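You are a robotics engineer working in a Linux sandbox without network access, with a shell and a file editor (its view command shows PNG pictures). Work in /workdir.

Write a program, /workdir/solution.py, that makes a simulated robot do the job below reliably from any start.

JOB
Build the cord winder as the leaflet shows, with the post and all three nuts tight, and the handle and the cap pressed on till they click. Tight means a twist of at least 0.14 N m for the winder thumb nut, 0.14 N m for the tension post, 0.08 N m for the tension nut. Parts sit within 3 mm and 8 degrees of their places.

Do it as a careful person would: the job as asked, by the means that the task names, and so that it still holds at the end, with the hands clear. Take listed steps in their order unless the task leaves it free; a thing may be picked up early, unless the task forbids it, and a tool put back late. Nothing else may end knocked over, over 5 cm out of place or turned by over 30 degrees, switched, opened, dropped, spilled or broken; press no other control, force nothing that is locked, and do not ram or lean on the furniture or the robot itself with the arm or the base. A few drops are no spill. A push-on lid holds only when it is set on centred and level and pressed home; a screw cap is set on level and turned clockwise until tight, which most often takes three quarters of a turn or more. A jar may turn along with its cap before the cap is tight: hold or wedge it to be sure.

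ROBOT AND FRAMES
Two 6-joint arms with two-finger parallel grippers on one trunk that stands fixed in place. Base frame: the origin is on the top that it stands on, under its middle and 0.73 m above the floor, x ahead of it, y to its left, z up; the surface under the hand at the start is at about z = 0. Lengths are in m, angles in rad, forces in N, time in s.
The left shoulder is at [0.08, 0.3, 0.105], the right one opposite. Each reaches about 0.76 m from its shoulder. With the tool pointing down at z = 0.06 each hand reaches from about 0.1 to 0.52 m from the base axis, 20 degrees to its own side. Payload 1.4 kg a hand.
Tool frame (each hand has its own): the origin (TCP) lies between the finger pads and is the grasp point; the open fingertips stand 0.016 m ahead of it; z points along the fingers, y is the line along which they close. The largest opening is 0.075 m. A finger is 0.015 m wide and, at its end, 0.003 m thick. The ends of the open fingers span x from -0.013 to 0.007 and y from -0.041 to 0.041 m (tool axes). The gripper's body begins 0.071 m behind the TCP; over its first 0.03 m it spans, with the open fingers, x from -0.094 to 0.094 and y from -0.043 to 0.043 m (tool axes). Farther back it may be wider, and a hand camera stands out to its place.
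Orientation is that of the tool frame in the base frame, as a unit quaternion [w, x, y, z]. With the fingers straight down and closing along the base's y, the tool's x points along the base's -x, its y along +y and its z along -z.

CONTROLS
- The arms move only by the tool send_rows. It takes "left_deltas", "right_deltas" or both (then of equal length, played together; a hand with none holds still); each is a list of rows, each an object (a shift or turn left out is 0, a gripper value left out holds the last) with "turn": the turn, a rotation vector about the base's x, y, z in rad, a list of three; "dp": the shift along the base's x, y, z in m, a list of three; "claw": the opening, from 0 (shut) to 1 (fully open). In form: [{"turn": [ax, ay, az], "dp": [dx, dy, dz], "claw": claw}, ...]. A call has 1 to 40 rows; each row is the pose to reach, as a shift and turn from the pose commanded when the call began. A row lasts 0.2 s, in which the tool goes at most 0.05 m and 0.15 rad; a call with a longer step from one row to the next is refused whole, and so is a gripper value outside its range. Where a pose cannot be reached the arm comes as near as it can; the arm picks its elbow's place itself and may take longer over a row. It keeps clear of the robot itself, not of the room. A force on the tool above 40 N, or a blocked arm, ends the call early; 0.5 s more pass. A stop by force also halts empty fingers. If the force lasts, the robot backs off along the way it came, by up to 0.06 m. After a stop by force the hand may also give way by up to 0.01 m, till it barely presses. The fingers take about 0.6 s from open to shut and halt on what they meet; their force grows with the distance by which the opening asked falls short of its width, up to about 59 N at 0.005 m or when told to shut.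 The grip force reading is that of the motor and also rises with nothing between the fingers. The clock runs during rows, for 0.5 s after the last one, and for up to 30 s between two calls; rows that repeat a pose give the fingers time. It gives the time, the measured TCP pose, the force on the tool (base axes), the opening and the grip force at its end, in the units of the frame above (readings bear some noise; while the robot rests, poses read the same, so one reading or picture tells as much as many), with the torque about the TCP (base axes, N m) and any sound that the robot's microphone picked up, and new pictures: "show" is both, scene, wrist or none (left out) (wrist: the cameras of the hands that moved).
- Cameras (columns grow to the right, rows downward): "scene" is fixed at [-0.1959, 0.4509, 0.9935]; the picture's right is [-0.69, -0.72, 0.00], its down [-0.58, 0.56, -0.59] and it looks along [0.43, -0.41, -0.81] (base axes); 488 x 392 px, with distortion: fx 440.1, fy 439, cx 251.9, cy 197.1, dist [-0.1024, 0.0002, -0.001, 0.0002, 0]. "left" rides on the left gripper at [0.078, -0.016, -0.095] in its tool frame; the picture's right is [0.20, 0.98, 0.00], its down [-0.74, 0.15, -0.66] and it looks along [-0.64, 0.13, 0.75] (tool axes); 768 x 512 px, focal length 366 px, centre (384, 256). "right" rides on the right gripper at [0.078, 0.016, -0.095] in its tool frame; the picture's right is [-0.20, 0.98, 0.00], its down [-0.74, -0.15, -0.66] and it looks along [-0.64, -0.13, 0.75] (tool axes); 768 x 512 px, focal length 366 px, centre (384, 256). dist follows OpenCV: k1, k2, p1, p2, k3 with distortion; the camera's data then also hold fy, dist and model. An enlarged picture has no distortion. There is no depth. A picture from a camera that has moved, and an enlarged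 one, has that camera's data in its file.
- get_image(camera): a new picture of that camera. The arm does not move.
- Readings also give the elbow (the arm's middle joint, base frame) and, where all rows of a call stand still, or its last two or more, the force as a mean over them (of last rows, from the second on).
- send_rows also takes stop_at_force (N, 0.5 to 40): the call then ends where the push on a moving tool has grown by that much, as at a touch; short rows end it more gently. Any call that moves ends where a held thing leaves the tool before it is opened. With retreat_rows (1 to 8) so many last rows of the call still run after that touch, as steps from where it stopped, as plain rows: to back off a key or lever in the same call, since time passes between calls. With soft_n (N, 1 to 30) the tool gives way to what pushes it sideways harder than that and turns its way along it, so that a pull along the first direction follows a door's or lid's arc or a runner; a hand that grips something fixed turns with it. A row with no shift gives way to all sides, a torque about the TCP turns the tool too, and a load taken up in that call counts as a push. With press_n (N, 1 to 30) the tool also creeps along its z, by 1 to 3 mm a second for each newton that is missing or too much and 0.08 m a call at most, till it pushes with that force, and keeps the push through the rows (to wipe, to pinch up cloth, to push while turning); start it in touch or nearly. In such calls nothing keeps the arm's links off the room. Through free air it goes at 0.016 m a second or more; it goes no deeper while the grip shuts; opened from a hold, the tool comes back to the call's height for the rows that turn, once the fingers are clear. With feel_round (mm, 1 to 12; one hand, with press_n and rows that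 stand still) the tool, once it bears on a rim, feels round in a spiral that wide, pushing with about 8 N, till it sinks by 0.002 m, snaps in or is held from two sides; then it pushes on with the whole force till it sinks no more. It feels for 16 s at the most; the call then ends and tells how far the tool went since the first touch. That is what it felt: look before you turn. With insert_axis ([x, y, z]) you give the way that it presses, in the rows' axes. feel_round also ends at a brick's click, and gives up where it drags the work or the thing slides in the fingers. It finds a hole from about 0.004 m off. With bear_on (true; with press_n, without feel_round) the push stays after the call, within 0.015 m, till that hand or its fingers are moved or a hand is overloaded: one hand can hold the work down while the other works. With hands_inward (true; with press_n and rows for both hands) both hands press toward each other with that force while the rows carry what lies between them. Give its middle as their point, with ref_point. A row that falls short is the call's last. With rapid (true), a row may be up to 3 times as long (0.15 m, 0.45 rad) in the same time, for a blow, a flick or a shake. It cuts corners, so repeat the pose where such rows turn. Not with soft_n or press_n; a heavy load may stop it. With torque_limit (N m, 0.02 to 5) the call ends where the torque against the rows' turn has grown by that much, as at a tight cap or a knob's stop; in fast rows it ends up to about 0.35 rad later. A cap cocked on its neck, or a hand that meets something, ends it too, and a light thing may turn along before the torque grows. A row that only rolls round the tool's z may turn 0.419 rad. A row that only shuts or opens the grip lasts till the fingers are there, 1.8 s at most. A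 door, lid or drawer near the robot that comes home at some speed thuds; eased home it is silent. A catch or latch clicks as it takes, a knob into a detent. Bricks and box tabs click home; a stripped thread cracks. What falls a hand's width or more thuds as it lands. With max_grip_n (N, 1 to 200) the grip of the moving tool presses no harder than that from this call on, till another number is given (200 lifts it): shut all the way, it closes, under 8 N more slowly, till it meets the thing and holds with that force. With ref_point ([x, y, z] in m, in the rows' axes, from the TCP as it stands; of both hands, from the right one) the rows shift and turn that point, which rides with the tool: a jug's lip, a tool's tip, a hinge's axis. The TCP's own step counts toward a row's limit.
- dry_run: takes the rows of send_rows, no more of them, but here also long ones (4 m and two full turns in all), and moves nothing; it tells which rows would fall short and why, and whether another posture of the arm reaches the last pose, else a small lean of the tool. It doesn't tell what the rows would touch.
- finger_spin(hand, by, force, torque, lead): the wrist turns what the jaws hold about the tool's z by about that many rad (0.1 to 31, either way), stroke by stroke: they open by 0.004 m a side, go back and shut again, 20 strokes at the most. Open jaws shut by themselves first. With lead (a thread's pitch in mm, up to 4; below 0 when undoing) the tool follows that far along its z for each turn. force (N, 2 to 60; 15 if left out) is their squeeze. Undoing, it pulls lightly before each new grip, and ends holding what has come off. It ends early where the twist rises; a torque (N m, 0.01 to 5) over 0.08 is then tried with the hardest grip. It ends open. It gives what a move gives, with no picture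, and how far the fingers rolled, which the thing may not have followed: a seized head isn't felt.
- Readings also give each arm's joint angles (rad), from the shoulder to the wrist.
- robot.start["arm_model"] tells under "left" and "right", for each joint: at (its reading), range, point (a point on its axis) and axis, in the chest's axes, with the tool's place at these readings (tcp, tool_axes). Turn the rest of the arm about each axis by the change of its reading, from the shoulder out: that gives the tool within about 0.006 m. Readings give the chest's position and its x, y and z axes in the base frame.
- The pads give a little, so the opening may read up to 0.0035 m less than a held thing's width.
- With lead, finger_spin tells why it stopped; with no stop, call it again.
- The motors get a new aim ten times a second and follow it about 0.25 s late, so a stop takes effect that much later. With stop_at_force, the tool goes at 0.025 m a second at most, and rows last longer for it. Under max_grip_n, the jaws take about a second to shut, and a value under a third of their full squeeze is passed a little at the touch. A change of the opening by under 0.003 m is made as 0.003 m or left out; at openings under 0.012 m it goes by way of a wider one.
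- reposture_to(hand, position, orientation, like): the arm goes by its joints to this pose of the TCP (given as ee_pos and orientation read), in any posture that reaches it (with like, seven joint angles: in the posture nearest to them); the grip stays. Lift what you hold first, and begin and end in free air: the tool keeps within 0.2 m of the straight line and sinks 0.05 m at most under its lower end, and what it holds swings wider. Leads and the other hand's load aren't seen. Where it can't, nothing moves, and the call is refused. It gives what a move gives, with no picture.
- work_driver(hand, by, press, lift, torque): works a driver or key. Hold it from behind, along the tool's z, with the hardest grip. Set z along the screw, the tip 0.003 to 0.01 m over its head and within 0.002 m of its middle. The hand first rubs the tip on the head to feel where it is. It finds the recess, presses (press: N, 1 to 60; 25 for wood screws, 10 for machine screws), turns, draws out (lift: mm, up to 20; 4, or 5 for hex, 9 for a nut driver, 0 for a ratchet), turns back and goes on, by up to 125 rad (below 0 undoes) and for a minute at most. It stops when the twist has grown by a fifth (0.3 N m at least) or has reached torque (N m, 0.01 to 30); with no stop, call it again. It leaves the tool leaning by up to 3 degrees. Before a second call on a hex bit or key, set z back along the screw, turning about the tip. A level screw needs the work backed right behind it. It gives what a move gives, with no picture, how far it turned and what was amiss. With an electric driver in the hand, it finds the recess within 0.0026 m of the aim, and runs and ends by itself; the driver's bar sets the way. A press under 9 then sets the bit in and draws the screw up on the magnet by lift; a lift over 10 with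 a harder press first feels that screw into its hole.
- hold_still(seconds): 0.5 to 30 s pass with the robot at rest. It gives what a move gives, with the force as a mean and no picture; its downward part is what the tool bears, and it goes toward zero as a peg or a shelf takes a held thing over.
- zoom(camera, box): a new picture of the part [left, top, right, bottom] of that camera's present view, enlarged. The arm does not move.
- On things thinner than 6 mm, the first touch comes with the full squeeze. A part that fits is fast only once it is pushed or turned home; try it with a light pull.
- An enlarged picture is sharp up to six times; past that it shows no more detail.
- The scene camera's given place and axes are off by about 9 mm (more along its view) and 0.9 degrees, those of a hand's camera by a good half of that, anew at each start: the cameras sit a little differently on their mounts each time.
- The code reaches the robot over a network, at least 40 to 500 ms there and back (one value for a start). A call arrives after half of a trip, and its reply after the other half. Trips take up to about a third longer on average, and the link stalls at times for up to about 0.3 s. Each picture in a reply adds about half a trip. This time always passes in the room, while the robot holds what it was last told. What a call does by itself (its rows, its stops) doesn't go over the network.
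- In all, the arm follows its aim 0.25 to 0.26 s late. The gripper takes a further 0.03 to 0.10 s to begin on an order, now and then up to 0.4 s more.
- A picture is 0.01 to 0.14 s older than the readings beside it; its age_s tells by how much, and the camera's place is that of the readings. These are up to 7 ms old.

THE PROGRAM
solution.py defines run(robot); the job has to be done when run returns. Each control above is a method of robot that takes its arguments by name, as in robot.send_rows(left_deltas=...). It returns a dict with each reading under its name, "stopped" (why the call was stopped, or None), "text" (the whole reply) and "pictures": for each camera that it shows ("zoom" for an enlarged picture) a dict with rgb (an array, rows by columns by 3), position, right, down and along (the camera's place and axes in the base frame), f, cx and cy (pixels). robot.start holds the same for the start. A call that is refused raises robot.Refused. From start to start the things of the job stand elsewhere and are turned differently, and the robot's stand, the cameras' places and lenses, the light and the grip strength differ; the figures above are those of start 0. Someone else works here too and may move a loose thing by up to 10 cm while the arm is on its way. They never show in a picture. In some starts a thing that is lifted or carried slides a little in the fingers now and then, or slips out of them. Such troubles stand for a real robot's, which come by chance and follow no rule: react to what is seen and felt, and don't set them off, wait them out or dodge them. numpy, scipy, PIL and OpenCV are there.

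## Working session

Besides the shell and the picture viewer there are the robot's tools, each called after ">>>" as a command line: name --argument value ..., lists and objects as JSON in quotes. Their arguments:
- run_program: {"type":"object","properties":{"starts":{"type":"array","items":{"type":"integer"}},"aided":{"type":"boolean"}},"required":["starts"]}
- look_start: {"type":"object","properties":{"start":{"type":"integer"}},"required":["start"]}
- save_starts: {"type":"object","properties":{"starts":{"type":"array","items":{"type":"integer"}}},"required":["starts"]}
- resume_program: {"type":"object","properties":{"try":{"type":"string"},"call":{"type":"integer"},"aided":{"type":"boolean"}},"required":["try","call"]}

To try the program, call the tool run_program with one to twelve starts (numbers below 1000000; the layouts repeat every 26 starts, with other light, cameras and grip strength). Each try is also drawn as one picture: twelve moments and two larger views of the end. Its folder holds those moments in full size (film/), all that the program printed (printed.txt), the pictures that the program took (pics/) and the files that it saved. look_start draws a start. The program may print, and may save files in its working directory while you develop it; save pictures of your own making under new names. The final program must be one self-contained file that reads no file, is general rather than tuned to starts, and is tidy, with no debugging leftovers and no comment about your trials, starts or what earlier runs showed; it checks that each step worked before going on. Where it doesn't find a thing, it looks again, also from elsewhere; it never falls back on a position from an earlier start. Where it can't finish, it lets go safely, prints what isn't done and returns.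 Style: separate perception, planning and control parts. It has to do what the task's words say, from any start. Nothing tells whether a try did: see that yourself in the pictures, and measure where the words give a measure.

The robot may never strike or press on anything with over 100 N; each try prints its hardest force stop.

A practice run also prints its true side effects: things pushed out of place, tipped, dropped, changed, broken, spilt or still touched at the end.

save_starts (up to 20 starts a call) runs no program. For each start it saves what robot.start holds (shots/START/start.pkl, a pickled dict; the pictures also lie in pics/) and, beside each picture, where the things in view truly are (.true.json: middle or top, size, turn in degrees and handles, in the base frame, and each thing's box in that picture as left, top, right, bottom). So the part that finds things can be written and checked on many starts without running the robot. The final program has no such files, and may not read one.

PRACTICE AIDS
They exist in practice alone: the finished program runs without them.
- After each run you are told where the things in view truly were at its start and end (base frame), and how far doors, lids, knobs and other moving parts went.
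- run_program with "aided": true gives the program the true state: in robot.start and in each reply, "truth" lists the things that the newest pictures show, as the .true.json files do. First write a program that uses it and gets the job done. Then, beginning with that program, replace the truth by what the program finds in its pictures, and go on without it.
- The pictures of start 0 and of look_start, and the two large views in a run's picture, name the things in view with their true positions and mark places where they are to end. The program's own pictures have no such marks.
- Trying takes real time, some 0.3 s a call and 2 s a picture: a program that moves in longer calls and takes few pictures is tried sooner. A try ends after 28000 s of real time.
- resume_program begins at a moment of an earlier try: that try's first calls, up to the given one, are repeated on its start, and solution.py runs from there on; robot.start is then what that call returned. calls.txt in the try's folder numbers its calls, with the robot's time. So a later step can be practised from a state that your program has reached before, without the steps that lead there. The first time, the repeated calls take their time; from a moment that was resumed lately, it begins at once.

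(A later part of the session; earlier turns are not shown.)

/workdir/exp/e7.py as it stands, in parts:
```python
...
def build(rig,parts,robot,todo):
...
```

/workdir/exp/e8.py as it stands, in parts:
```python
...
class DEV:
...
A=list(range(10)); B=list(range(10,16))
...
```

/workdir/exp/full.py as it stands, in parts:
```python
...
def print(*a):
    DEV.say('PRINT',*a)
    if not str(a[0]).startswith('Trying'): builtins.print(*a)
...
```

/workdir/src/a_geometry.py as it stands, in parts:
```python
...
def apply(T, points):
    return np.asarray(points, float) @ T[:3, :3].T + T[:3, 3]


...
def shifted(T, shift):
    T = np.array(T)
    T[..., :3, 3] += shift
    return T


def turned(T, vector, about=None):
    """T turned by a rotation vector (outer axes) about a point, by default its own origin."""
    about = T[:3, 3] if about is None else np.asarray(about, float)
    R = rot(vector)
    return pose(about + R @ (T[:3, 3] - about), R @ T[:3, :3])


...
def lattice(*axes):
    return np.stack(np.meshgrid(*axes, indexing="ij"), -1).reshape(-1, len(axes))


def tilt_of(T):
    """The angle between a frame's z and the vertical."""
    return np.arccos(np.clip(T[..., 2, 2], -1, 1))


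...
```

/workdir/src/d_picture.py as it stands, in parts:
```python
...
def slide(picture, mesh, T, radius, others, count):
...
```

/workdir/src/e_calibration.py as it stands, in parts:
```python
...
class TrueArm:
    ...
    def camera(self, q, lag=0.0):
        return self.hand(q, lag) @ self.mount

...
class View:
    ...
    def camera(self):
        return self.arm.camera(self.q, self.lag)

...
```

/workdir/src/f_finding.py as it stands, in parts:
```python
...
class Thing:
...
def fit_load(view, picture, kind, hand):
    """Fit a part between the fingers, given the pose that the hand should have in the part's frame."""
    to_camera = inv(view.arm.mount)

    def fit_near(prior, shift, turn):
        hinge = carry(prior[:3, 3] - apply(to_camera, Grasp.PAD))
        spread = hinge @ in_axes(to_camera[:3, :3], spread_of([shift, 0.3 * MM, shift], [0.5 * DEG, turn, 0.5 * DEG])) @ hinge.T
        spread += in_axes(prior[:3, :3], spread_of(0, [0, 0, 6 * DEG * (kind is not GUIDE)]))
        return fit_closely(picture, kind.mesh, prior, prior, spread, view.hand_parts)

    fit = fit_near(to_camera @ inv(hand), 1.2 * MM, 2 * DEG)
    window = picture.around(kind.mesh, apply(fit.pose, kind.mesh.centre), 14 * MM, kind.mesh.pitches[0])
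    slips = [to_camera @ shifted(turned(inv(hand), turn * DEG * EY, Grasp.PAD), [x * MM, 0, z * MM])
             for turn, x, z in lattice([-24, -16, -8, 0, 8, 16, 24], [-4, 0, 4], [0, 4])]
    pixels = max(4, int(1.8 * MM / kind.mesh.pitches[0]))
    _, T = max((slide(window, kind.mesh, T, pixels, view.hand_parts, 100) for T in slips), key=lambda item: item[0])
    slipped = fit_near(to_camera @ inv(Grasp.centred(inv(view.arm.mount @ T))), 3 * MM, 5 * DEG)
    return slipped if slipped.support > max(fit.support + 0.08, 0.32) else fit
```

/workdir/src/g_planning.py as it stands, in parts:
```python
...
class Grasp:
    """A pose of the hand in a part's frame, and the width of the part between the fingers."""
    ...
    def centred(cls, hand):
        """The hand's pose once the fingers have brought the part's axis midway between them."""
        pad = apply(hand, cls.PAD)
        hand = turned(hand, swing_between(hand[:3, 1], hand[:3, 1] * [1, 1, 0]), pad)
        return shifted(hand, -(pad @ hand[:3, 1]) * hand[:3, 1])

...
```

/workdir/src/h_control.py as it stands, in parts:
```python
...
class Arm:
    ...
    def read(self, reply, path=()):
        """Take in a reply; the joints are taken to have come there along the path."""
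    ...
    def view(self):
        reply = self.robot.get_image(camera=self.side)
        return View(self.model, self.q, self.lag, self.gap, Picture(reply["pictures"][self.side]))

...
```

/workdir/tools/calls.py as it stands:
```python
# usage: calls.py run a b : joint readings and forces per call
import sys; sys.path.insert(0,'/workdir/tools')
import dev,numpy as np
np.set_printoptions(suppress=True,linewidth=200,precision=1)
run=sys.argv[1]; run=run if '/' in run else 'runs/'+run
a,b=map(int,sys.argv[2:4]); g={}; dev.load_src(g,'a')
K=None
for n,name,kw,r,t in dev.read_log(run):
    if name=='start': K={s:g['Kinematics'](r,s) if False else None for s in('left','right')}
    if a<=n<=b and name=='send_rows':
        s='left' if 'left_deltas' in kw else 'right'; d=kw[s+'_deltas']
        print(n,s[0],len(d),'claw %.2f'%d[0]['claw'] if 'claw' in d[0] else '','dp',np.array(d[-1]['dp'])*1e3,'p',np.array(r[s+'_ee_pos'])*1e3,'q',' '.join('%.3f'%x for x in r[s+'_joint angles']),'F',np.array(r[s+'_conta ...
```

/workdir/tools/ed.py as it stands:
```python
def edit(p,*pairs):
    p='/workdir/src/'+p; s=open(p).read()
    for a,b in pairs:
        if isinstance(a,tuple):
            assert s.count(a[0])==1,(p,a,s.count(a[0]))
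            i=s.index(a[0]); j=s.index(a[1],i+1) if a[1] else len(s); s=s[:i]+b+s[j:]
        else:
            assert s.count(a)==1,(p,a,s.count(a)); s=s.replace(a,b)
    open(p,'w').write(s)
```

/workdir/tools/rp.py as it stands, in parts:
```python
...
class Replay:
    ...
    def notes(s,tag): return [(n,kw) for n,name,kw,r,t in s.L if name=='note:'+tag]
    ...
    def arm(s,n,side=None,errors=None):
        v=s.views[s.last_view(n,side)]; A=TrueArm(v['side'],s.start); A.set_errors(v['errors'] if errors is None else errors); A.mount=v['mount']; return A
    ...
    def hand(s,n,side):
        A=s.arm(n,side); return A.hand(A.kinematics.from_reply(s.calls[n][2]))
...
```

```bash
cd /workdir && cat > /tmp/p2.py <<'E'
exec(open('/workdir/tools/rp.py').read())
import io,contextlib,builtins
for run in sys.argv[2:]:
  with contextlib.redirect_stdout(io.StringIO()): R=Replay(run)
  for n,kw in R.notes('load'):
    if kw['kind']!=sys.argv[1]: continue
    v=R.views[kw['view']]; A=R.arm(n,v['side'],kw['errors']); H=A.hand(v['q'],v['lag']); C=A.camera(v['q'],v['lag'])
    tr=[t for m in (n,kw['view']) for t in R.calls[m][2].get('truth',[]) if t['name']==sys.argv[1]]
    G=kw['hand']; F=C@kw['fit'][0]; P=H@inv(G)
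    print(run,n,'w','x' if abs(G[0,1])>.7 else 'y','lean %.0f'%(180-tilt_of(G)/DEG),'prior tilt %.1f fit tilt %.1f'%(tilt_of(P)/DEG,tilt_of(F)/DEG),'true',tr and tr[0]['tilt'],'z prior %.1f fit %.1f true'%(apply(P,GUIDE.mesh.centre)[2]*1e3,apply(F,GUIDE.mesh.centre)[2]*1e3),tr and tr[0]['centre'][2],'sup %.2f'%kw['fit'][1])
E
python /tmp/p2.py "cord guide" 020_start81 018_start55 017_start29 016_start3 020_start79 020_start80 020_start84 020_start88; for r in 018_start55 017_start29; do awk '/STEP cord guide/,/STEP tension nut/' runs/$r/log.txt | grep "plan\|inspect" | cut -c1-90; done
```

```text
020_start81 946 w y lean 52 prior tilt 0.4 fit tilt 2.1 true 1 z prior 63.3 fit 65.0 true 0.065 sup 0.84
020_start81 967 w y lean 90 prior tilt 89.9 fit tilt 88.8 true 90 z prior 39.5 fit 39.0 true 0.039 sup 0.69
020_start81 991 w y lean 45 prior tilt 0.3 fit tilt 7.0 true 0 z prior 63.2 fit 58.7 true 0.061 sup 0.88
020_start81 1014 w y lean 90 prior tilt 89.4 fit tilt 89.3 true 89 z prior 39.2 fit 38.6 true 0.039 sup 0.77
020_start81 1037 w y lean 46 prior tilt 0.1 fit tilt 8.2 true 1 z prior 64.3 fit 61.2 true 0.063 sup 0.84
020_start81 1060 w y lean 90 prior tilt 89.4 fit tilt 89.2 true 89 z prior 40.0 fit 39.3 true 0.04 sup 0.75
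020_start81 1084 w y lean 45 prior tilt 0.3 fit tilt 8.6 true 0 z prior 64.5 fit 61.5 true 0.063 sup 0.85
020_start81 1106 w y lean 90 prior tilt 89.6 fit tilt 88.3 true 85 z prior 39.0 fit 37.4 true 0.038 sup 0.79
020_start81 1135 w y lean 45 prior tilt 0.3 fit tilt 7.5 true 0 z prior 64.8 fit 61.9 true 0.064 sup 0.88
020_start81 1156 w y lean 90 prior tilt 89.6 fit tilt 89.2 true 90 z prior 38.3 fit 38.4 true 0.039 sup 0.94
020_start81 1177 w y lean 45 prior tilt 0.4 fit tilt 6.4 true 1 z prior 64.2 fit 61.6 true 0.064 sup 0.89
020_start81 1200 w y lean 82 prior tilt 89.7 fit tilt 89.7 true 89 z prior 37.7 fit 37.5 true 0.039 sup 0.77
020_start81 1222 w y lean 45 prior tilt 0.2 fit tilt 0.7 true 1 z prior 63.9 fit 62.7 true 0.063 sup 0.87
020_start81 1241 w x lean 8 prior tilt 0.4 fit tilt 1.6 true 1 z prior 53.8 fit 52.1 true 0.052 sup 0.74
018_start55 844 w y lean 52 prior tilt 0.2 fit tilt 1.0 true 0 z prior 63.7 fit 65.3 true 0.066 sup 0.69
018_start55 862 w x lean 8 prior tilt 0.3 fit tilt 0.5 true 1 z prior 53.3 fit 53.3 true 0.055 sup 0.78
016_start3 838 w y lean 52 prior tilt 0.3 fit tilt 1.5 true 1 z prior 63.7 fit 64.5 true 0.065 sup 0.78
016_start3 858 w x lean 8 prior tilt 0.4 fit tilt 0.6 true 1 z prior 54.8 fit 54.6 true 0.056 sup 0.77
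020_start79 893 w x lean 52 prior tilt 0.3 fit tilt 1.0 true 1 z prior 53.7 fit 55.1 true 0.054 sup 0.87
020_start80 894 w x lean 52 prior tilt 0.3 fit tilt 1.0 true 0 z prior 52.4 fit 53.0 true 0.053 sup 0.87
020_start84 1170 w x lean 52 prior tilt 0.4 fit tilt 0.8 true 1 z prior 52.8 fit 52.9 true 0.054 sup 0.74
020_start84 1224 w x lean 53 prior tilt 0.3 fit tilt 1.7 true 2 z prior 49.7 fit 50.8 true 0.05 sup 0.84
020_start88 504 w x lean 52 prior tilt 84.9 fit tilt 85.2 true 85 z prior 42.2 fit 40.3 true 0.039 sup 0.71
020_start88 1109 w x lean 54 prior tilt 0.2 fit tilt 0.8 true 1 z prior 53.6 fit 53.0 true 0.051 sup 0.85
 834  inspect cord guide right [ 672.3 -422.2   40.8] 0/z12/0.71/1.00 0/z12/0.70/0.95 0/z1
 834  plan 23.3 ('right', 52) layover
 852  inspect cord guide right [ 341.6 -419.5   28.7] 1/z-1/0.89/1.00 1/z-1/0.88/0.99 85/z
 852  plan 2.8 ('right', 8) 
```

```bash
cd /workdir && python - <<'E'
exec(open('/workdir/tools/ed.py').read())
edit('f_finding.py',(("    slips = [to_camera @ shifted(turned(inv(hand), turn",None),
"""    pixels = max(4, int(1.8 * MM / kind.mesh.pitches[0]))
    for turns in ([0], [-24, -16, -8, 8, 16, 24]):
        slips = [to_camera @ shifted(turned(inv(hand), turn * DEG * EY, Grasp.PAD), [x * MM, 0, z * MM])
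                 for turn, x, z in lattice(turns, [-4, 0, 4], [0, 4])]
        _, T = max((slide(window, kind.mesh, T, pixels, view.hand_parts, 100) for T in slips), key=lambda item: item[0])
        slipped = fit_near(to_camera @ inv(Grasp.centred(inv(view.arm.mount @ T))), 3 * MM, (5 if any(turns) else 2) * DEG)
        fit = slipped if slipped.support > max(fit.support + 0.08, 0.32) else fit
    return fit
"""))
E
tail -25 src/f_finding.py; L(){ grep -v "riddle\| search \|stroke\|twist \|colour\|board sup" runs/$1/log.txt | tr -s ' ' | awk "\$1>=$2 && \$1<=$3" | cut -c1-170; }; L 020_start82 650 700; python tools/calls.py 020_start82 659 663;python tools/calls.py 020_start82 672 684;  L 020_start83 812 835;  python tools/calls.py 020_start83 821 826
```

```text
    slid = sorted(((*slide_search(window, kind.mesh, T, 4, others), T) for T in guesses), key=lambda item: -item[0])
    fits = [fit_closely(picture, kind.mesh, T, pose(prior[:3, 3], T[:3, :3]), spread, others) for _, T, prior in slid[:3]]
    return max(fits, key=lambda fit: fit.support * min(fit.visible / 0.4, 1))


def fit_load(view, picture, kind, hand):
    """Fit a part between the fingers, given the pose that the hand should have in the part's frame."""
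    to_camera = inv(view.arm.mount)

    def fit_near(prior, shift, turn):
        hinge = carry(prior[:3, 3] - apply(to_camera, Grasp.PAD))
        spread = hinge @ in_axes(to_camera[:3, :3], spread_of([shift, 0.3 * MM, shift], [0.5 * DEG, turn, 0.5 * DEG])) @ hinge.T
        spread += in_axes(prior[:3, :3], spread_of(0, [0, 0, 6 * DEG * (kind is not GUIDE)]))
        return fit_closely(picture, kind.mesh, prior, prior, spread, view.hand_parts)

    fit = fit_near(to_camera @ inv(hand), 1.2 * MM, 2 * DEG)
    window = picture.around(kind.mesh, apply(fit.pose, kind.mesh.centre), 14 * MM, kind.mesh.pitches[0])
    pixels = max(4, int(1.8 * MM / kind.mesh.pitches[0]))
    for turns in ([0], [-24, -16, -8, 8, 16, 24]):
        slips = [to_camera @ shifted(turned(inv(hand), turn * DEG * EY, Grasp.PAD), [x * MM, 0, z * MM])
                 for turn, x, z in lattice(turns, [-4, 0, 4], [0, 4])]
        _, T = max((slide(window, kind.mesh, T, pixels, view.hand_parts, 100) for T in slips), key=lambda item: item[0])
        slipped = fit_near(to_camera @ inv(Grasp.centred(inv(view.arm.mount @ T))), 3 * MM, (5 if any(turns) else 2) * DEG)
        fit = slipped if slipped.support > max(fit.support + 0.08, 0.32) else fit
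    return fit
 652 inspect tension post right [ 137.8 -220.6 13.5] 90/z-0/0.60/1.00 90/z-0/0.59/0.96 80/z-1/0.32/-0.04 0/z0/0.21/-0.43 lead 0.33
 652 plan 13.6 ('right', 123) layover
 655 refit sup 0.56 [ 1.5 0.7 -0.9] doubt 1.2
 661 PRINT Trying again, as the right arm was stopped: out of reach
 671 inspect tension post right [ 136. -223.3 8.5] 90/z-0/0.56/1.00 90/z-0/0.55/0.97 90/z0/0.28/-0.17 lead 0.29
 671 plan 15.4 ('left', 135) layover
 674 PRINT Trying again, as the left arm was stopped: out of reach
 683 PRINT Trying again, as the right arm was stopped: out of reach
 693 inspect tension post right [ 134.6 -224.2 8.8] 90/z-0/0.52/1.00 90/z-0/0.52/0.98 90/z-0/0.32/-0.08 lead 0.25
 693 plan 18.9 ('right', 114) layover
 696 refit sup 0.56 [ 0.2 -0.5 -1.3] doubt 1.2
 700 touch below 1.5 -0.73 [0.5 6.9 5. ]
659 r 5  dp [ -0.9  -0.3 -20.8] p [ 137.5 -221.5   27.7] q 1.264 0.201 0.000 2.327 1.210 1.775 -0.391 F [1.1 0.1 1. ] gap 30.8  
660 r 6  dp [-0.1 -0.1 -6.5] p [ 137.4 -221.5   27.4] q 1.264 0.202 0.000 2.327 1.210 1.775 -0.391 F [0.9 3.6 5. ] gap 30.8  
661 r 1  dp [-3.9 -4.2 -2.7] p [ 137.4 -221.5   27.4] q 1.264 0.202 0.000 2.327 1.210 1.775 -0.391 F [0.8 3.1 5. ] gap 30.8  
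662 r 1  dp [0. 0. 0.] p [ 137.4 -221.5   27.4] q 1.264 0.202 0.000 2.327 1.210 1.775 -0.391 F [0.  2.9 5.9] gap 30.8  
663 r 1 claw 0.41 dp [0. 0. 0.] p [ 137.4 -221.5   27.4] q 1.264 0.202 0.000 2.327 1.210 1.775 -0.391 F [0.6 2.6 5.3] gap 30.8  
672 r 12  dp [ 51.5 -58.6  84.8] p [ 199.8 -299.3  170. ] q 0.002 -0.456 0.000 1.977 1.463 1.567 -0.002 F [-0.7  1.4 -1. ] gap 14.9  
673 l 25 claw 0.41 dp [ -88.3 -483.  -120.4] p [ 111.7 -184.    69.9] q 1.436 0.328 0.000 1.847 0.145 1.499 0.051 F [ 0.1 -0.6  1.8] gap 30.2  
674 l 3  dp [-1.  -2.  81.9] p [ 111.8 -185.2  135.9] q 1.436 0.236 0.000 1.735 0.288 1.499 0.045 F [-0.1  0.9 -2.5] gap 30.2  
675 l 1  dp [  1.1   0.7 -16. ] p [ 112.  -185.6  132.9] q 1.436 0.239 0.000 1.737 0.286 1.503 0.045 F [-0.6  3.5 -1.9] gap 30.2  
676 l 1 claw 0.40 dp [ 0. -0.  0.] p [ 111.2 -185.3  132.6] q 1.438 0.239 0.000 1.737 0.286 1.504 0.045 F [ 0.7 -0.1 -0.5] gap 30.2  
677 l 6  dp [ 2.8  1.3 33.8] p [ 113.9 -183.8  152.5] q 1.433 0.239 0.000 1.648 0.398 1.504 0.044 F [-0.4  0.3 -2.2] gap 30.2  
678 l 18  dp [102.8 454.   -0.4] p [219.2 268.2 161.5] q 0.202 -0.454 0.000 2.012 1.346 1.574 -0.010 F [ 0.6 -0.1  0.3] gap 30.2  
680 r 4  dp [24.  32.7  3.1] p [ 222.4 -269.9  173.2] q 0.190 -0.449 0.000 1.963 1.370 1.578 0.003 F [ 0.5 -0.9 -0.9] gap 14.9  
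682 r 15 claw 0.20 dp [-74.5  84.5 -79.7] p [ 124.3 -216.   106.6] q 1.295 -0.291 0.000 2.229 1.431 1.815 0.024 F [0.7 0.  0.3] gap 14.9  
683 r 3  dp [ 5.  -3.4 12.8] p [ 128.9 -221.   115.5] q 1.239 -0.297 0.000 2.199 1.471 1.820 0.038 F [-2.   0.8 -0.2] gap 14.9  
684 r 1  dp [-0.5 -1.6 -3.9] p [ 129.1 -220.9  115.5] q 1.243 -0.297 0.000 2.199 1.471 1.824 0.042 F [ 0.5 -0.4  0.8] gap 14.9  
 815 check sup 0.75 vis 0.90 [-0.78 0.33 0.63 -0.12 -0.32 -0.42]
 815 STEP tension spring t 1660 cpu 185
 818 inspect tension spring right [ 276. -394.3 4.8] 90/z1/0.54/1.00 90/z2/0.53/0.94 lead 0.27
 818 plan 10.6 ('right', 135) layover
 821 refit sup 0.48 [ 5.4 0.1 -3. ] doubt 1.4
 823 PRINT Trying again, as the right arm was stopped: out of reach
 833 inspect tension spring right [ 275.1 -394.6 5.5] 90/z0/0.62/1.00 90/z0/0.61/0.98 lead 0.35
 833 plan 13.5 ('right', 98) layover
822 r 5  dp [ 13.5   2.7 -16.8] p [ 243.6 -391.9   41.2] q -0.829 -0.520 0.000 2.623 0.641 0.927 -0.860 F [-0.6 -1.3  0.4] gap 22.2  
823 r 1  dp [-2.   1.  -1.9] p [ 243.6 -391.9   41.2] q -0.829 -0.520 0.000 2.623 0.641 0.927 -0.860 F [-0.7 -1.2  1. ] gap 22.2  
824 r 1  dp [ 2.  -1.   1.9] p [ 244.5 -391.3   41.2] q -0.815 -0.522 0.000 2.621 0.635 0.939 -0.841 F [-0.3 -1.4 -0.2] gap 22.2  
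825 r 1 claw 0.30 dp [0. 0. 0.] p [ 244.5 -391.3   41.2] q -0.815 -0.522 0.000 2.621 0.635 0.939 -0.841 F [-0.7 -1.9  1.1] gap 22.2  
826 r 6  dp [ 1.  -1.  33.3] p [ 244.6 -390.7   69.3] q -0.808 -0.555 0.000 2.522 0.766 0.951 -0.810 F [-0.4  2.  -1.1] gap 22.2  
```

```bash
cd /workdir && cat > tools/L.sh <<'E'
#!/bin/bash
grep -v "riddle\| search \|stroke\|twist \|colour\|board sup" /workdir/runs/$1/log.txt | tr -s ' ' | awk "\$1>=$2 && \$1<=$3" | cut -c1-${W:-160}
E
chmod +x tools/L.sh; tools/L.sh 020_start86 535 760 | awk 'NR<22 || !/gate/' ; echo; tools/L.sh 020_start87 560 720 | cut -c1-140
```

```text
 540 check sup 0.76 vis 0.92 [-0.8 0.4 1. -0.1 -0.3 0.3]
 540 STEP top flange t 1046 cpu 203
 543 inspect top flange left [448.9 97.2 5.5] 0/z-0/0.92/1.00 180/z6/0.57/0.49 lead 0.50
 543 plan 2.9 ('left', 8) 
 547 refit sup 0.89 [-0.4 -0.9 -1.6] doubt 1.5
 551 touch below 2.5 1.1 [-0.5 -1.7 5.9]
 553 closed gap 53.4 of 56.0 [ 0. -1.7 0.8] [-1.2 0.8 1.1]
 557 load sup 0.78 [ 0.8 0.3 1.1 -0.1 0.1 0.6]
 557 hover lean 8 gap 53.4 [ 0.35 -0.38 0.36 0.15 0.04 -0.1 ] true z 111 (est 109.8) tilt 1 yaw 104
 561 gate 23.4 try 0 droop 1.4 [ 0. 0.3 27. ] [-0.8 1.2 17.5] [ 0.8 -0.5 1.1] true z 98 (est 96.7) tilt 1 yaw 105
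 564 gate 13.0 try 0 droop 0.0 [-0. -0.3 17.3] [0. 0.5 5.2] [-0.2 0.4 -0.2] true z 86 (est 84.4) tilt 1 yaw 104
 567 gate 5.7 try 0 droop 1.9 [ 0. -0.1 9.4] [-0.44 0.84 -0.27] [0.4 0.8 1.1] true z 80 (est 78.9) tilt 1 yaw 104
 573 check sup 0.84 vis 0.89 [-0.31 -0.84 -0.8 -0.05 -0.44 0.55]
 573 STEP thumb nut on the reel t 1091 cpu 206
 577 inspect thumb nut right [ 386.4 -304.4 11.3] 45/z-0/0.67/1.00 47/z2/0.33/-0.01 24/z-1/0.30/-0.08 90/z0/0.28/-0.16 82/z-1/0.23/-0.29 lead 0.40
 577 plan 6.0 ('right', 21) 
 580 refit sup 0.73 [0.49 0.17 0.6 ] doubt 1.5
 583 touch below 4.4 3.1 [-2.4 -1. 6.6]
 585 closed gap 23.8 of 23.6 [ 1.4 -0.2 3.3] [ 0.5 -0.9 0.5]
 589 load sup 0.49 [ -2.7 0.3 -3.7 1.6 -21.3 -2.3]
 589 hover lean 43 gap 23.8 [-0.16 0.65 0.98 0.28 0.02 0.04] true z 113 (est 115.5) tilt 10 yaw 76
 592 load sup 0.47 [ 0.7 0. -0.7 1. 0. -1.1]
 592 hover lean 43 gap 23.8 [-1.2 -0.3 0.8 -0.1 -0.1 0.1] true z 108 (est 110.8) tilt 28 yaw 87
 638 load sup 0.47 [ 0.68 0.07 -0.81 -0.33 -0.21 0.35]
 638 hover lean 43 gap 23.8 [-0.1 -0.34 0.82 -0.02 -0.22 0.05] true z 112 (est 116.2) tilt 28 yaw 85
 682 load sup 0.57 [ 0.8 0.2 -0.5 0.1 1.1 0.3]
 682 hover lean 42 gap 23.5 [ 0.08 -0.48 0.6 -0.07 -0.09 -0.06] true z 113 (est 117.5) tilt 27 yaw 85
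 723 PRINT Trying again, as the thumb nut on the reel does not go on
 727 load sup 0.51 [-0.36 -0.03 -0.61 -0.44 0.65 0.53]
 738 inspect thumb nut right [ 339.7 -360.5 10.2] 0/z-0/0.75/1.00 180/z4/0.42/0.29 82/z-1/0.41/0.17 82/z-1/0.41/0.16 43/z1/0.39/0.13 lead 0.44
 738 plan 5.7 ('right', 24) 
 741 refit sup 0.72 [ 0.17 -0.04 0.39] doubt 1.4
 744 touch below 2.6 1.1 [-1.9 -1.3 5.9]
 747 closed gap 22.4 of 23.6 [-0.1 -0.27 0.77] [ 0.5 -1. 0.1]
 751 load sup 0.66 [ 0.4 -0.2 -0.1 -0.9 0.2 2.2]
 751 hover lean 24 gap 22.4 [-0.2 1. 0.6 0.2 -0. -0. ] true z 115 (est 113.4) tilt 0 yaw 104

 562 closed gap 26.6 of 28.2 [ 1.5 0.6 -0.6] [0.1 1.7 3.4]
 567 keyed flats 28 flange 28 true z 42 (est 41.5) tilt 0 yaw 20 pinion [8.0]
 572 check sup 0.42 vis 0.81 [ 0. 1.8 3.5 0.8 -0.1 -1. ]
 575 check sup 0.47 vis 0.84 [-0.4 0.1 5.8 0.3 0.6 13.3]
 578 check sup 0.48 vis 0.83 [ 0.3 0.8 4.5 0.1 -0.5 48.2]
 586 closed gap 26.6 of 28.2 [ 0.9 0.7 -1.4] [1. 0. 3.9]
 588 keyed flats 38 flange 38 true z 46 (est 45.4) tilt 0 yaw 30 pinion [11.0]
 593 check sup 0.36 vis 0.83 [-0.7 0.1 3.7 0.6 -0.5 37.3]
 596 check sup 0.42 vis 0.80 [-0.5 -1. 5.6 1. -1.1 13.9]
 599 check sup 0.41 vis 0.82 [-0.2 0.1 5. 0.8 -2.2 46.3]
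 604 closed gap 26.3 of 28.2 [ 1.4 0.6 -0.2] [-0.3 0. 1. ]
 612 keyed flats 8 flange 8 true z 43 (est 43.5) tilt 0 yaw -3 pinion [11.0]
 617 check sup 0.36 vis 0.82 [-0.3 1.9 2.9 -1. -0.2 22.8]
 620 check sup 0.37 vis 0.83 [ 0.2 0. 5.9 -1.7 0.2 0.2]
 623 check sup 0.27 vis 0.82 [-0.5 1.5 6.6 -1.7 -1.2 16.5]
 628 closed gap 26.3 of 28.2 [ 0.45 0.25 -0.72] [0.1 0.8 5. ]
 636 keyed flats 48 flange 48 true z 43 (est 42.9) tilt 0 yaw -23 pinion [8.0]
 641 check sup 0.45 vis 0.83 [-1.2 1.8 3.3 1.1 -0.8 50.3]
 644 check sup 0.44 vis 0.83 [-0.4 -0.3 5.1 0.3 0.9 25.1]
 647 check sup 0.46 vis 0.83 [-1.3 0.5 5.8 -0.1 0.5 31.3]
 653 closed gap 26.8 of 28.2 [1.1 0.4 0.1] [ 1.2 -0.1 2. ]
 659 keyed flats 18 flange 18 true z 41 (est 41.7) tilt 0 yaw -52 pinion [7.0]
 664 check sup 0.38 vis 0.80 [ 0.1 2.1 -0.7 0.1 -0.5 44.6]
 667 check sup 0.43 vis 0.83 [ 0. 0.8 1.1 0.1 0.7 29.8]
 667 STEP reel core t 1206 cpu 176
 670 inspect reel core right [ 213.7 -575.3 16.6] 90/z-0/0.70/1.00 90/z-0/0.68/0.94 90/z0/0.68/0.94 lead 0.43
 670 plan 5.1 ('right', 49) 
 673 refit sup 0.79 [-0.65 -0.31 -0. ] doubt 1.5
 675 touch below 8.3 None [-0.2 0.2 1.4]
 676 closed gap 33.0 of 34.0 [ 0.06 -0.67 -0.62] [0.4 0. 1.7]
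 680 load sup 0.74 [-0.57 0.43 -0.25 -0.39 -0.36 -0.8 ]
 680 hover lean 49 gap 33.0 [-0.1 -0.6 1. -0.2 -0.2 0. ] true z 128 (est 127.3) tilt 179 yaw 93
 687 gate 61.1 try 0 droop 1.0 [-0.1 -0.5 64.1] [-1.2 -0.6 55.1] [-0.1 0.6 1.3] true z 113 (est 113.1) tilt 180 yaw 93
 694 gate 5.6 try 0 droop 0.5 [-0.9 -0.3 7.8] [-1.5 0.5 0.3] [-0.2 -1. 1.3] true z 59 (est 58.3) tilt 180 yaw 93
 700 check sup 0.75 vis 0.90 [-1.1 0.2 0.7 0.1 -0.2 0.9]
 700 STEP top flange t 1253 cpu 179
 703 inspect top flange right [ 493.3 -407.7 5.5] 0/z-1/0.90/1.00 180/z5/0.54/0.44 lead 0.51
 703 plan 3.0 ('right', 16) 
 706 refit sup 0.04 [ 1.2 -2. -4.5] doubt 1.6
 706 PRINT Trying again, as the top flange is not where it was
 712 inspect top flange right [ 491.8 -407.4 5.3] 90/z-0/0.06/1.00 90/z-0/0.06/1.00 90/z-0/0.07/1.51 31/z1/0.04/1.56 28/z1/0.04/1.61 none
 715 inspect top flange right [ 491.8 -407.4 5.3] 90/z0/0.09/1.00 90/z0/0.09/1.00 132/z6/0.17/1.10 44/z7/0.12/1.29 46/z4/0.09/1.43 none
 719 inspect top flange right [ 491.8 -407.4 5.3] 114/z-0/0.07/1.00 112/z-0/0.15/1.02 65/z0/0.15/1.17 0/z-0/0.04/1.73 90/z0/0.04/1.74 none
```

```bash
cd /workdir && cat > tools/build.py <<'E'
# builds the final single file from src/ ; usage: build.py out
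import glob,sys,ast,re,collections
src=''.join(open(f).read() for f in sorted(glob.glob('/workdir/src/*.py')))
src=''.join(l for l in src.splitlines(True) if '#DEV' not in l)
assert 'DEV' not in src
open(sys.argv[1],'w').write(src); tree=ast.parse(src)
used=collections.Counter(n.id for n in ast.walk(tree) if isinstance(n,ast.Name) and isinstance(n.ctx,ast.Load))
attrs=collections.Counter(n.attr for n in ast.walk(tree) if isinstance(n,ast.Attribute) and isinstance(n.ctx,ast.Load))
import builtins
defined=set(dir(builtins))
for n in ast.walk(tree):
    if isinstance(n,(ast.FunctionDef,ast.ClassDef)):
        defined.add(n.name)
        if not used[n.name] and not attrs[n.name] and not n.name.startswith('__') and n.name!='run': print('unused def',n.name,n.lineno)
    if isinstance(n,ast.arg): defined.add(n.arg)
    if isinstance(n,ast.ExceptHandler) and n.name: defined.add(n.name)
    if isinstance(n,(ast.Import,ast.ImportFrom)):
        for a in n.names:
            defined.add(a.asname or a.name)
            if not used[a.asname or a.name]: print('unused import',a.name)
    if isinstance(n,ast.Name) and isinstance(n.ctx,ast.Store):
        defined.add(n.id)
        if not used[n.id] and not attrs[n.id] and n.id!='_': print('unused name',n.id,n.lineno)
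    if isinstance(n,ast.Attribute) and isinstance(n.ctx,ast.Store) and not attrs[n.attr]: print('unused attr',n.attr,n.lineno)
    if isinstance(n,ast.FunctionDef):
        loc={m.id for m in ast.walk(n) if isinstance(m,ast.Name) and isinstance(m.ctx,ast.Load)}
        for a in n.args.args:
            if a.arg not in loc and a.arg not in('self','cls'): print('unused arg',n.name,a.arg)
        for m in ast.walk(n):
            if isinstance(m,ast.Name) and isinstance(m.ctx,ast.Store) and m.id not in loc and m.id!='_': print('unused local',n.name,m.id,m.lineno)
print('undefined',set(used)-defined)
L=src.splitlines(); print(len(L),'lines; longest',max(map(len,L)),'over 130:',sum(len(l)>130 for l in L),'over 120:',sum(len(l)>120 for l in L))
E
python tools/build.py /tmp/final.py; sed -n 1,150p src/a_geometry.py; cat src/i_rig.py
```

```text
unused def polygon 174
unused arg hides eye
unused local close miss 2830
unused local fetch cost 3141
unused attr keep 771
unused attr errors 881
undefined set()
3423 lines; longest 164 over 130: 35 over 120: 126
import collections
import contextlib
import copy
import functools
import itertools
import numpy as np
import cv2
from scipy import ndimage
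from scipy.sparse.csgraph import dijkstra
from scipy.spatial import ConvexHull
from scipy.spatial.transform import Rotation

cv2.setNumThreads(1)

# ======================================================================================
# Geometry and kinematics
# ======================================================================================

MM = 0.001
DEG = np.pi / 180
EX, EY, EZ = np.eye(3)


def unit(v):
    v = np.asarray(v, float)
    return v / np.maximum(np.linalg.norm(v, axis=-1, keepdims=True), 1e-12)


def rot(vector):
    return cv2.Rodrigues(np.asarray(vector, float))[0]


def rotvec(matrix):
    return Rotation.from_matrix(matrix).as_rotvec()


def pose(position=(0, 0, 0), rotation=None):
    T = np.eye(4)
    T[:3, 3] = position
    if rotation is not None:
        T[:3, :3] = rotation
    return T


def inv(T):
    back = np.array(T)
    back[..., :3, :3] = T[..., :3, :3].swapaxes(-1, -2)
    back[..., :3, 3:] = -back[..., :3, :3] @ T[..., :3, 3:]
    return back


def apply(T, points):
    return np.asarray(points, float) @ T[:3, :3].T + T[:3, 3]


def apply_each(poses, points):
    """The points as placed by each of several poses."""
    return points @ poses[..., :3, :3].swapaxes(-1, -2) + poses[..., None, :3, 3]


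def twist(axis, point=(0, 0, 0)):
    K = np.zeros((4, 4))
    K[:3, :3] = np.cross(np.eye(3), axis)
    K[:3, 3] = np.cross(point, axis)
    return K


def hinged(K, angles):
    """The poses that turn by the angles about the axis of a twist."""
    angles = np.asarray(angles, float)[..., None, None]
    return np.eye(4) + np.sin(angles) * K + (1 - np.cos(angles)) * (K @ K)


def shifted(T, shift):
    T = np.array(T)
    T[..., :3, 3] += shift
    return T


def turned(T, vector, about=None):
    """T turned by a rotation vector (outer axes) about a point, by default its own origin."""
    about = T[:3, 3] if about is None else np.asarray(about, float)
    R = rot(vector)
    return pose(about + R @ (T[:3, 3] - about), R @ T[:3, :3])


def nudged(T, step):
    """T after a step of six numbers: a shift and a turn about its own origin, in outer axes."""
    return pose(T[:3, 3] + step[:3], rot(step[3:]) @ T[:3, :3])


def difference(T, reference):
    """The step of six numbers that takes reference to T."""
    return np.r_[T[:3, 3] - reference[:3, 3], rotvec(T[:3, :3] @ reference[:3, :3].T)]


def swing_between(a, b):
    """The shortest rotation vector that takes direction a to direction b."""
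    axis = np.cross(a, b)
    size = np.linalg.norm(axis)
    if size < 1e-9:
        return np.zeros(3) if np.dot(a, b) > 0 else np.pi * unit(np.cross(a, [0.3, 0.5, 0.8]))
    return axis / size * np.arctan2(size, np.dot(a, b))


def angle_between(a, b):
    return np.arctan2(np.linalg.norm(np.cross(a, b)), np.dot(a, b))


def wrap(angle, period=2 * np.pi):
    return (angle + period / 2) % period - period / 2


def heading(angle):
    return np.array([np.cos(angle), np.sin(angle), 0.0])


def azimuth(v):
    return np.arctan2(v[..., 1], v[..., 0])


def lattice(*axes):
    return np.stack(np.meshgrid(*axes, indexing="ij"), -1).reshape(-1, len(axes))


def tilt_of(T):
    """The angle between a frame's z and the vertical."""
    return np.arccos(np.clip(T[..., 2, 2], -1, 1))


def spun(T, angles):
    """The poses of T turned about the vertical through its origin."""
    return hinged(twist(EZ, T[:3, 3]), angles) @ T


def full_circle(count):
    return np.arange(count) * 2 * np.pi / count


def upright(x, y, z=0.0, yaw=0.0):
    return pose([x, y, z], rot(yaw * EZ))


def spread_of(shift, turn):
    """The covariance of a step of six numbers, from the standard deviations of its shift and turn."""
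    return np.diag(np.r_[np.broadcast_to(shift, 3), np.broadcast_to(turn, 3)] ** 2.0)


def in_axes(R, spread):
    """A covariance of steps, given in a frame with rotation R, in the outer axes."""


# ======================================================================================
# Control: getting about and looking
# ======================================================================================

class Rig:
    """Both arms in the room. One of them works at a time, while the other is parked."""

    NARROW = 15 * MM
    # Joint angles of the right arm, mirrored for the left one.
    PARKED = np.array([0, -0.45, 0.4, -0.1, 0, 0])
    FIRST_VIEWS = np.array([[0.3, -0.2, -0.1, -0.1, 0.6, -1.9], [0.75, -0.55, 0.45, -0.1, 0, 0],
                            [1.05, -0.4, 0.2, -0.15, -0.6, 1.9], [0.55, -0.35, 0.1, -0.15, -0.8, 1.9]])

    def __init__(self, robot):
        self.calibration = Calibration(robot.start)
        self.arms = {side: Arm(robot, model) for side, model in self.calibration.arms.items()}
        self.arms["left"].other, self.arms["right"].other = self.arms["right"], self.arms["left"]
        self.room = Room([Thing(POLE, np.eye(4))] + [Thing(SHOULDER, upright(*arm.kinematics.origin[:2])) for arm in self.arms.values()])
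        self.postures = {side: random_postures(arm.model) for side, arm in self.arms.items()}
        self.working, self.hold, self.troubled, self.last_view = None, None, False, {}

    @staticmethod
    def sided(arm, q):
        return q * (1 if arm.side == "right" else np.array([-1, 1, 1, 1, -1, -1]))

    def nearest(self, point):
        return min(self.arms.values(), key=lambda arm: np.linalg.norm(arm.kinematics.origin - point))

    def room_of(self, arm):
        """The room with the other arm parked in it."""
        return Room([*self.room.things, Thing(FOLDED_ARM, upright(*arm.other.kinematics.origin[:2]))])

    def body(self, arm, gap=0.0, load=None, without=()):
        return Body(arm.model, self.room_of(arm).without(*without), max(gap, arm.gap), load)

    def use(self, arm):
        if self.working not in (None, arm):
            self.park(self.working)
        self.working = arm

    def park(self, arm):
        """Fold an arm up; if it is adrift, the robot makes the last of that move by itself."""
        self.travel(arm, self.sided(arm, self.PARKED + [0.2 * arm.adrift, 0, 0, -0.1 * arm.adrift, 0, 0]))
        if arm.adrift:
            arm.reposture(self.PARKED)
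        self.working = None

    def travel(self, arm, q, gap=None, load=None, without=()):
        """Go to joint angles by a free route, setting the fingers to a gap on the way."""
        route = self.body(arm, gap or 0.0, load, without).route(arm.q, q)
        if route is None:
            raise Trouble(f"there is no free way for the {arm.side} arm")
        arm.move(route, claw=gap)

    def look(self, arm):
        self.last_view[arm.side] = view = arm.view()
        DEV.view(self, view)  #DEV
        return view

    def listen(self):
        for arm in self.arms.values():
            arm.heard = ""

    def clicked(self):
        """Whether something has clicked since the robot began to listen."""
        return any(word in arm.heard for arm in self.arms.values() for word in ("snap", "click"))

    def first_views(self, arm, yaw):
        """Look over the middle of the table from near the shoulder, turned by a yaw."""
        views = []
        self.use(arm)
        for q, gap in zip(self.sided(arm, self.FIRST_VIEWS + [yaw, 0, 0, 0, 0, 0]), (30 * MM, self.NARROW, FULL_OPENING, self.NARROW)):
            route = first_reachable(self.body(arm, gap), arm.q, q[None])
            if route:
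                arm.move(route, claw=gap)
                views.append(self.look(arm))
        return views

    def get_bearings(self):
        """Find the plate, the leaflet, the board and the arms' errors. Gives the leaflet's stand and the views taken."""
        views, stand = [], None
        for arm in self.arms.values():
            own = []
            for yaw in (0, 0.3, -0.3, 0.6):
                own += self.first_views(arm, yaw)
                arm.model.mount, support = fit_mount(own[-4:]) if own else (arm.model.mount, 0.0)
                waiting = own if support > 0.35 else []
                for _ in range(2):
                    waiting = [view for view in waiting if not sight_mark(self.calibration, view, PLATE)]
                if stand is None and own:
                    stand = find_leaflet(views + own)
                    if stand is not None:
                        self.put_leaflet(stand)
                        self.room.put(TALL_THINGS, stand)
                        self.room.put(LOW_THINGS, np.eye(4))
                if support > 0.35 and stand is not None and self.calibration.plate is not None:
                    break
            else:
                raise Trouble(f"the {arm.side} camera does not show its fingers, the plate and the leaflet")
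            self.room.put(PLATE, self.calibration.plate)
            views += own + self.calibrate(arm, PLATE, 6)
        self.calibration.anchor()
        stand = next(T for T in (find_leaflet(views[::2]), stand) if T is not None)
        self.put_leaflet(stand)
        self.room.put(PLATE, self.calibration.plate)
        self.room.put(TALL_THINGS)
        return stand, views

    def put_leaflet(self, stand):
        self.room.put(LEAFLET, stand @ LEAFLET_FACE)
        self.room.put(BEHIND_LEAFLET, stand)

    def calibrate(self, arm, mark, count):
        """Look at the plate or the board from the postures that tell most about the arm."""
        postures, views = self.postures[arm.side], []
        low, high = mark.vertices.min(0), mark.vertices.max(0)
        outline = apply(self.calibration.place(mark), lattice(*np.linspace(0.93 * low[:2], 0.93 * high[:2], 4).T, [BOARD_TOP * MM]))
        quality = sharpness(self.last_view[arm.side], postures, outline)
        worth = np.sqrt(np.minimum(quality, 1.3).mean(1)) * ((quality > 0).mean(1) > 0.7)
        choice = np.argsort(-worth * np.random.default_rng(2).uniform(0.7, 1, len(worth)))[:min(300, (worth > 0).sum())]
        self.use(arm)
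        choice = choice[self.body(arm).clearance(postures[choice]) > Body.MARGIN + 4 * MM][:80]
        for _ in range(min(count, len(choice))):
            choice = np.array(sorted(choice, key=lambda i: -worth[i] * self.calibration.gain(arm.side, postures[i], mark)))
            route = first_reachable(self.body(arm), arm.q, postures[choice])
            if route is None:
                break
            arm.move(route)
            choice = choice[np.abs(postures[choice] - route[-1]).max(1) > 0.01]
            views.append(self.look(arm))
            self.sight_marks(views[-1])
        return views

    def look_at(self, point, radius, avoid=(), axis=None):
        """Bring a camera near a point, looking from none of the directions to avoid. Gives its arm and the view."""
        def remoteness(arm):
            distance = np.linalg.norm((arm.kinematics.origin - point)[:2])
            return max(distance, 0.45) - 0.01 * (arm is self.working) + 0.001 * distance

        for arm in sorted(self.arms.values(), key=remoteness):
            body = self.body(arm, self.NARROW)
            route = first_reachable(body, arm.q, viewing_postures(body, arm.q, point, radius, avoid, axis))
            if route:
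                self.use(arm)
                arm.move(route, claw=self.NARROW)
                return arm, self.look(arm)
        raise OutOfSight("no camera can be brought near enough")

    def sight_marks(self, view):
        """Improve the calibration with what a view shows of the plate and the board."""
        for mark in (PLATE, BOARD)[:len(self.calibration.marks)]:
            sight_mark(self.calibration, view, mark, [thing for thing in self.room.things if thing.kind])
            self.room.put(mark, self.calibration.place(mark))

    def height_doubt(self, view, point):
        """How far off the view may be in the height of a point."""
        up = view.camera[2, :3]
        return 1.5 * np.sqrt(up @ self.calibration.doubt(view, point)[:3, :3] @ up) + 0.5 * MM

    def misplacement(self, view, load=()):
        """The motion that takes things on the plate from where they are to where this view shows them."""
        plate, back = self.calibration.plate, inv(view.camera)
        near = [thing for thing in (*self.room.things, *load) if thing.kind and np.linalg.norm(thing.middle - plate[:3, 3]) < 0.22]
        fit = fit_in_view(view, PLATE, plate, 9 * self.calibration.doubt(view, plate[:3, 3]), (7, 5, 3, 2, 2),
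                          others=[(thing.mesh, back @ thing.pose) for thing in near], count=1000)
        if fit.support < 0.4:
            return np.eye(4)
        self.calibration.add(view, fit, PLATE)
        return view.camera @ fit.pose @ inv(plate)
```

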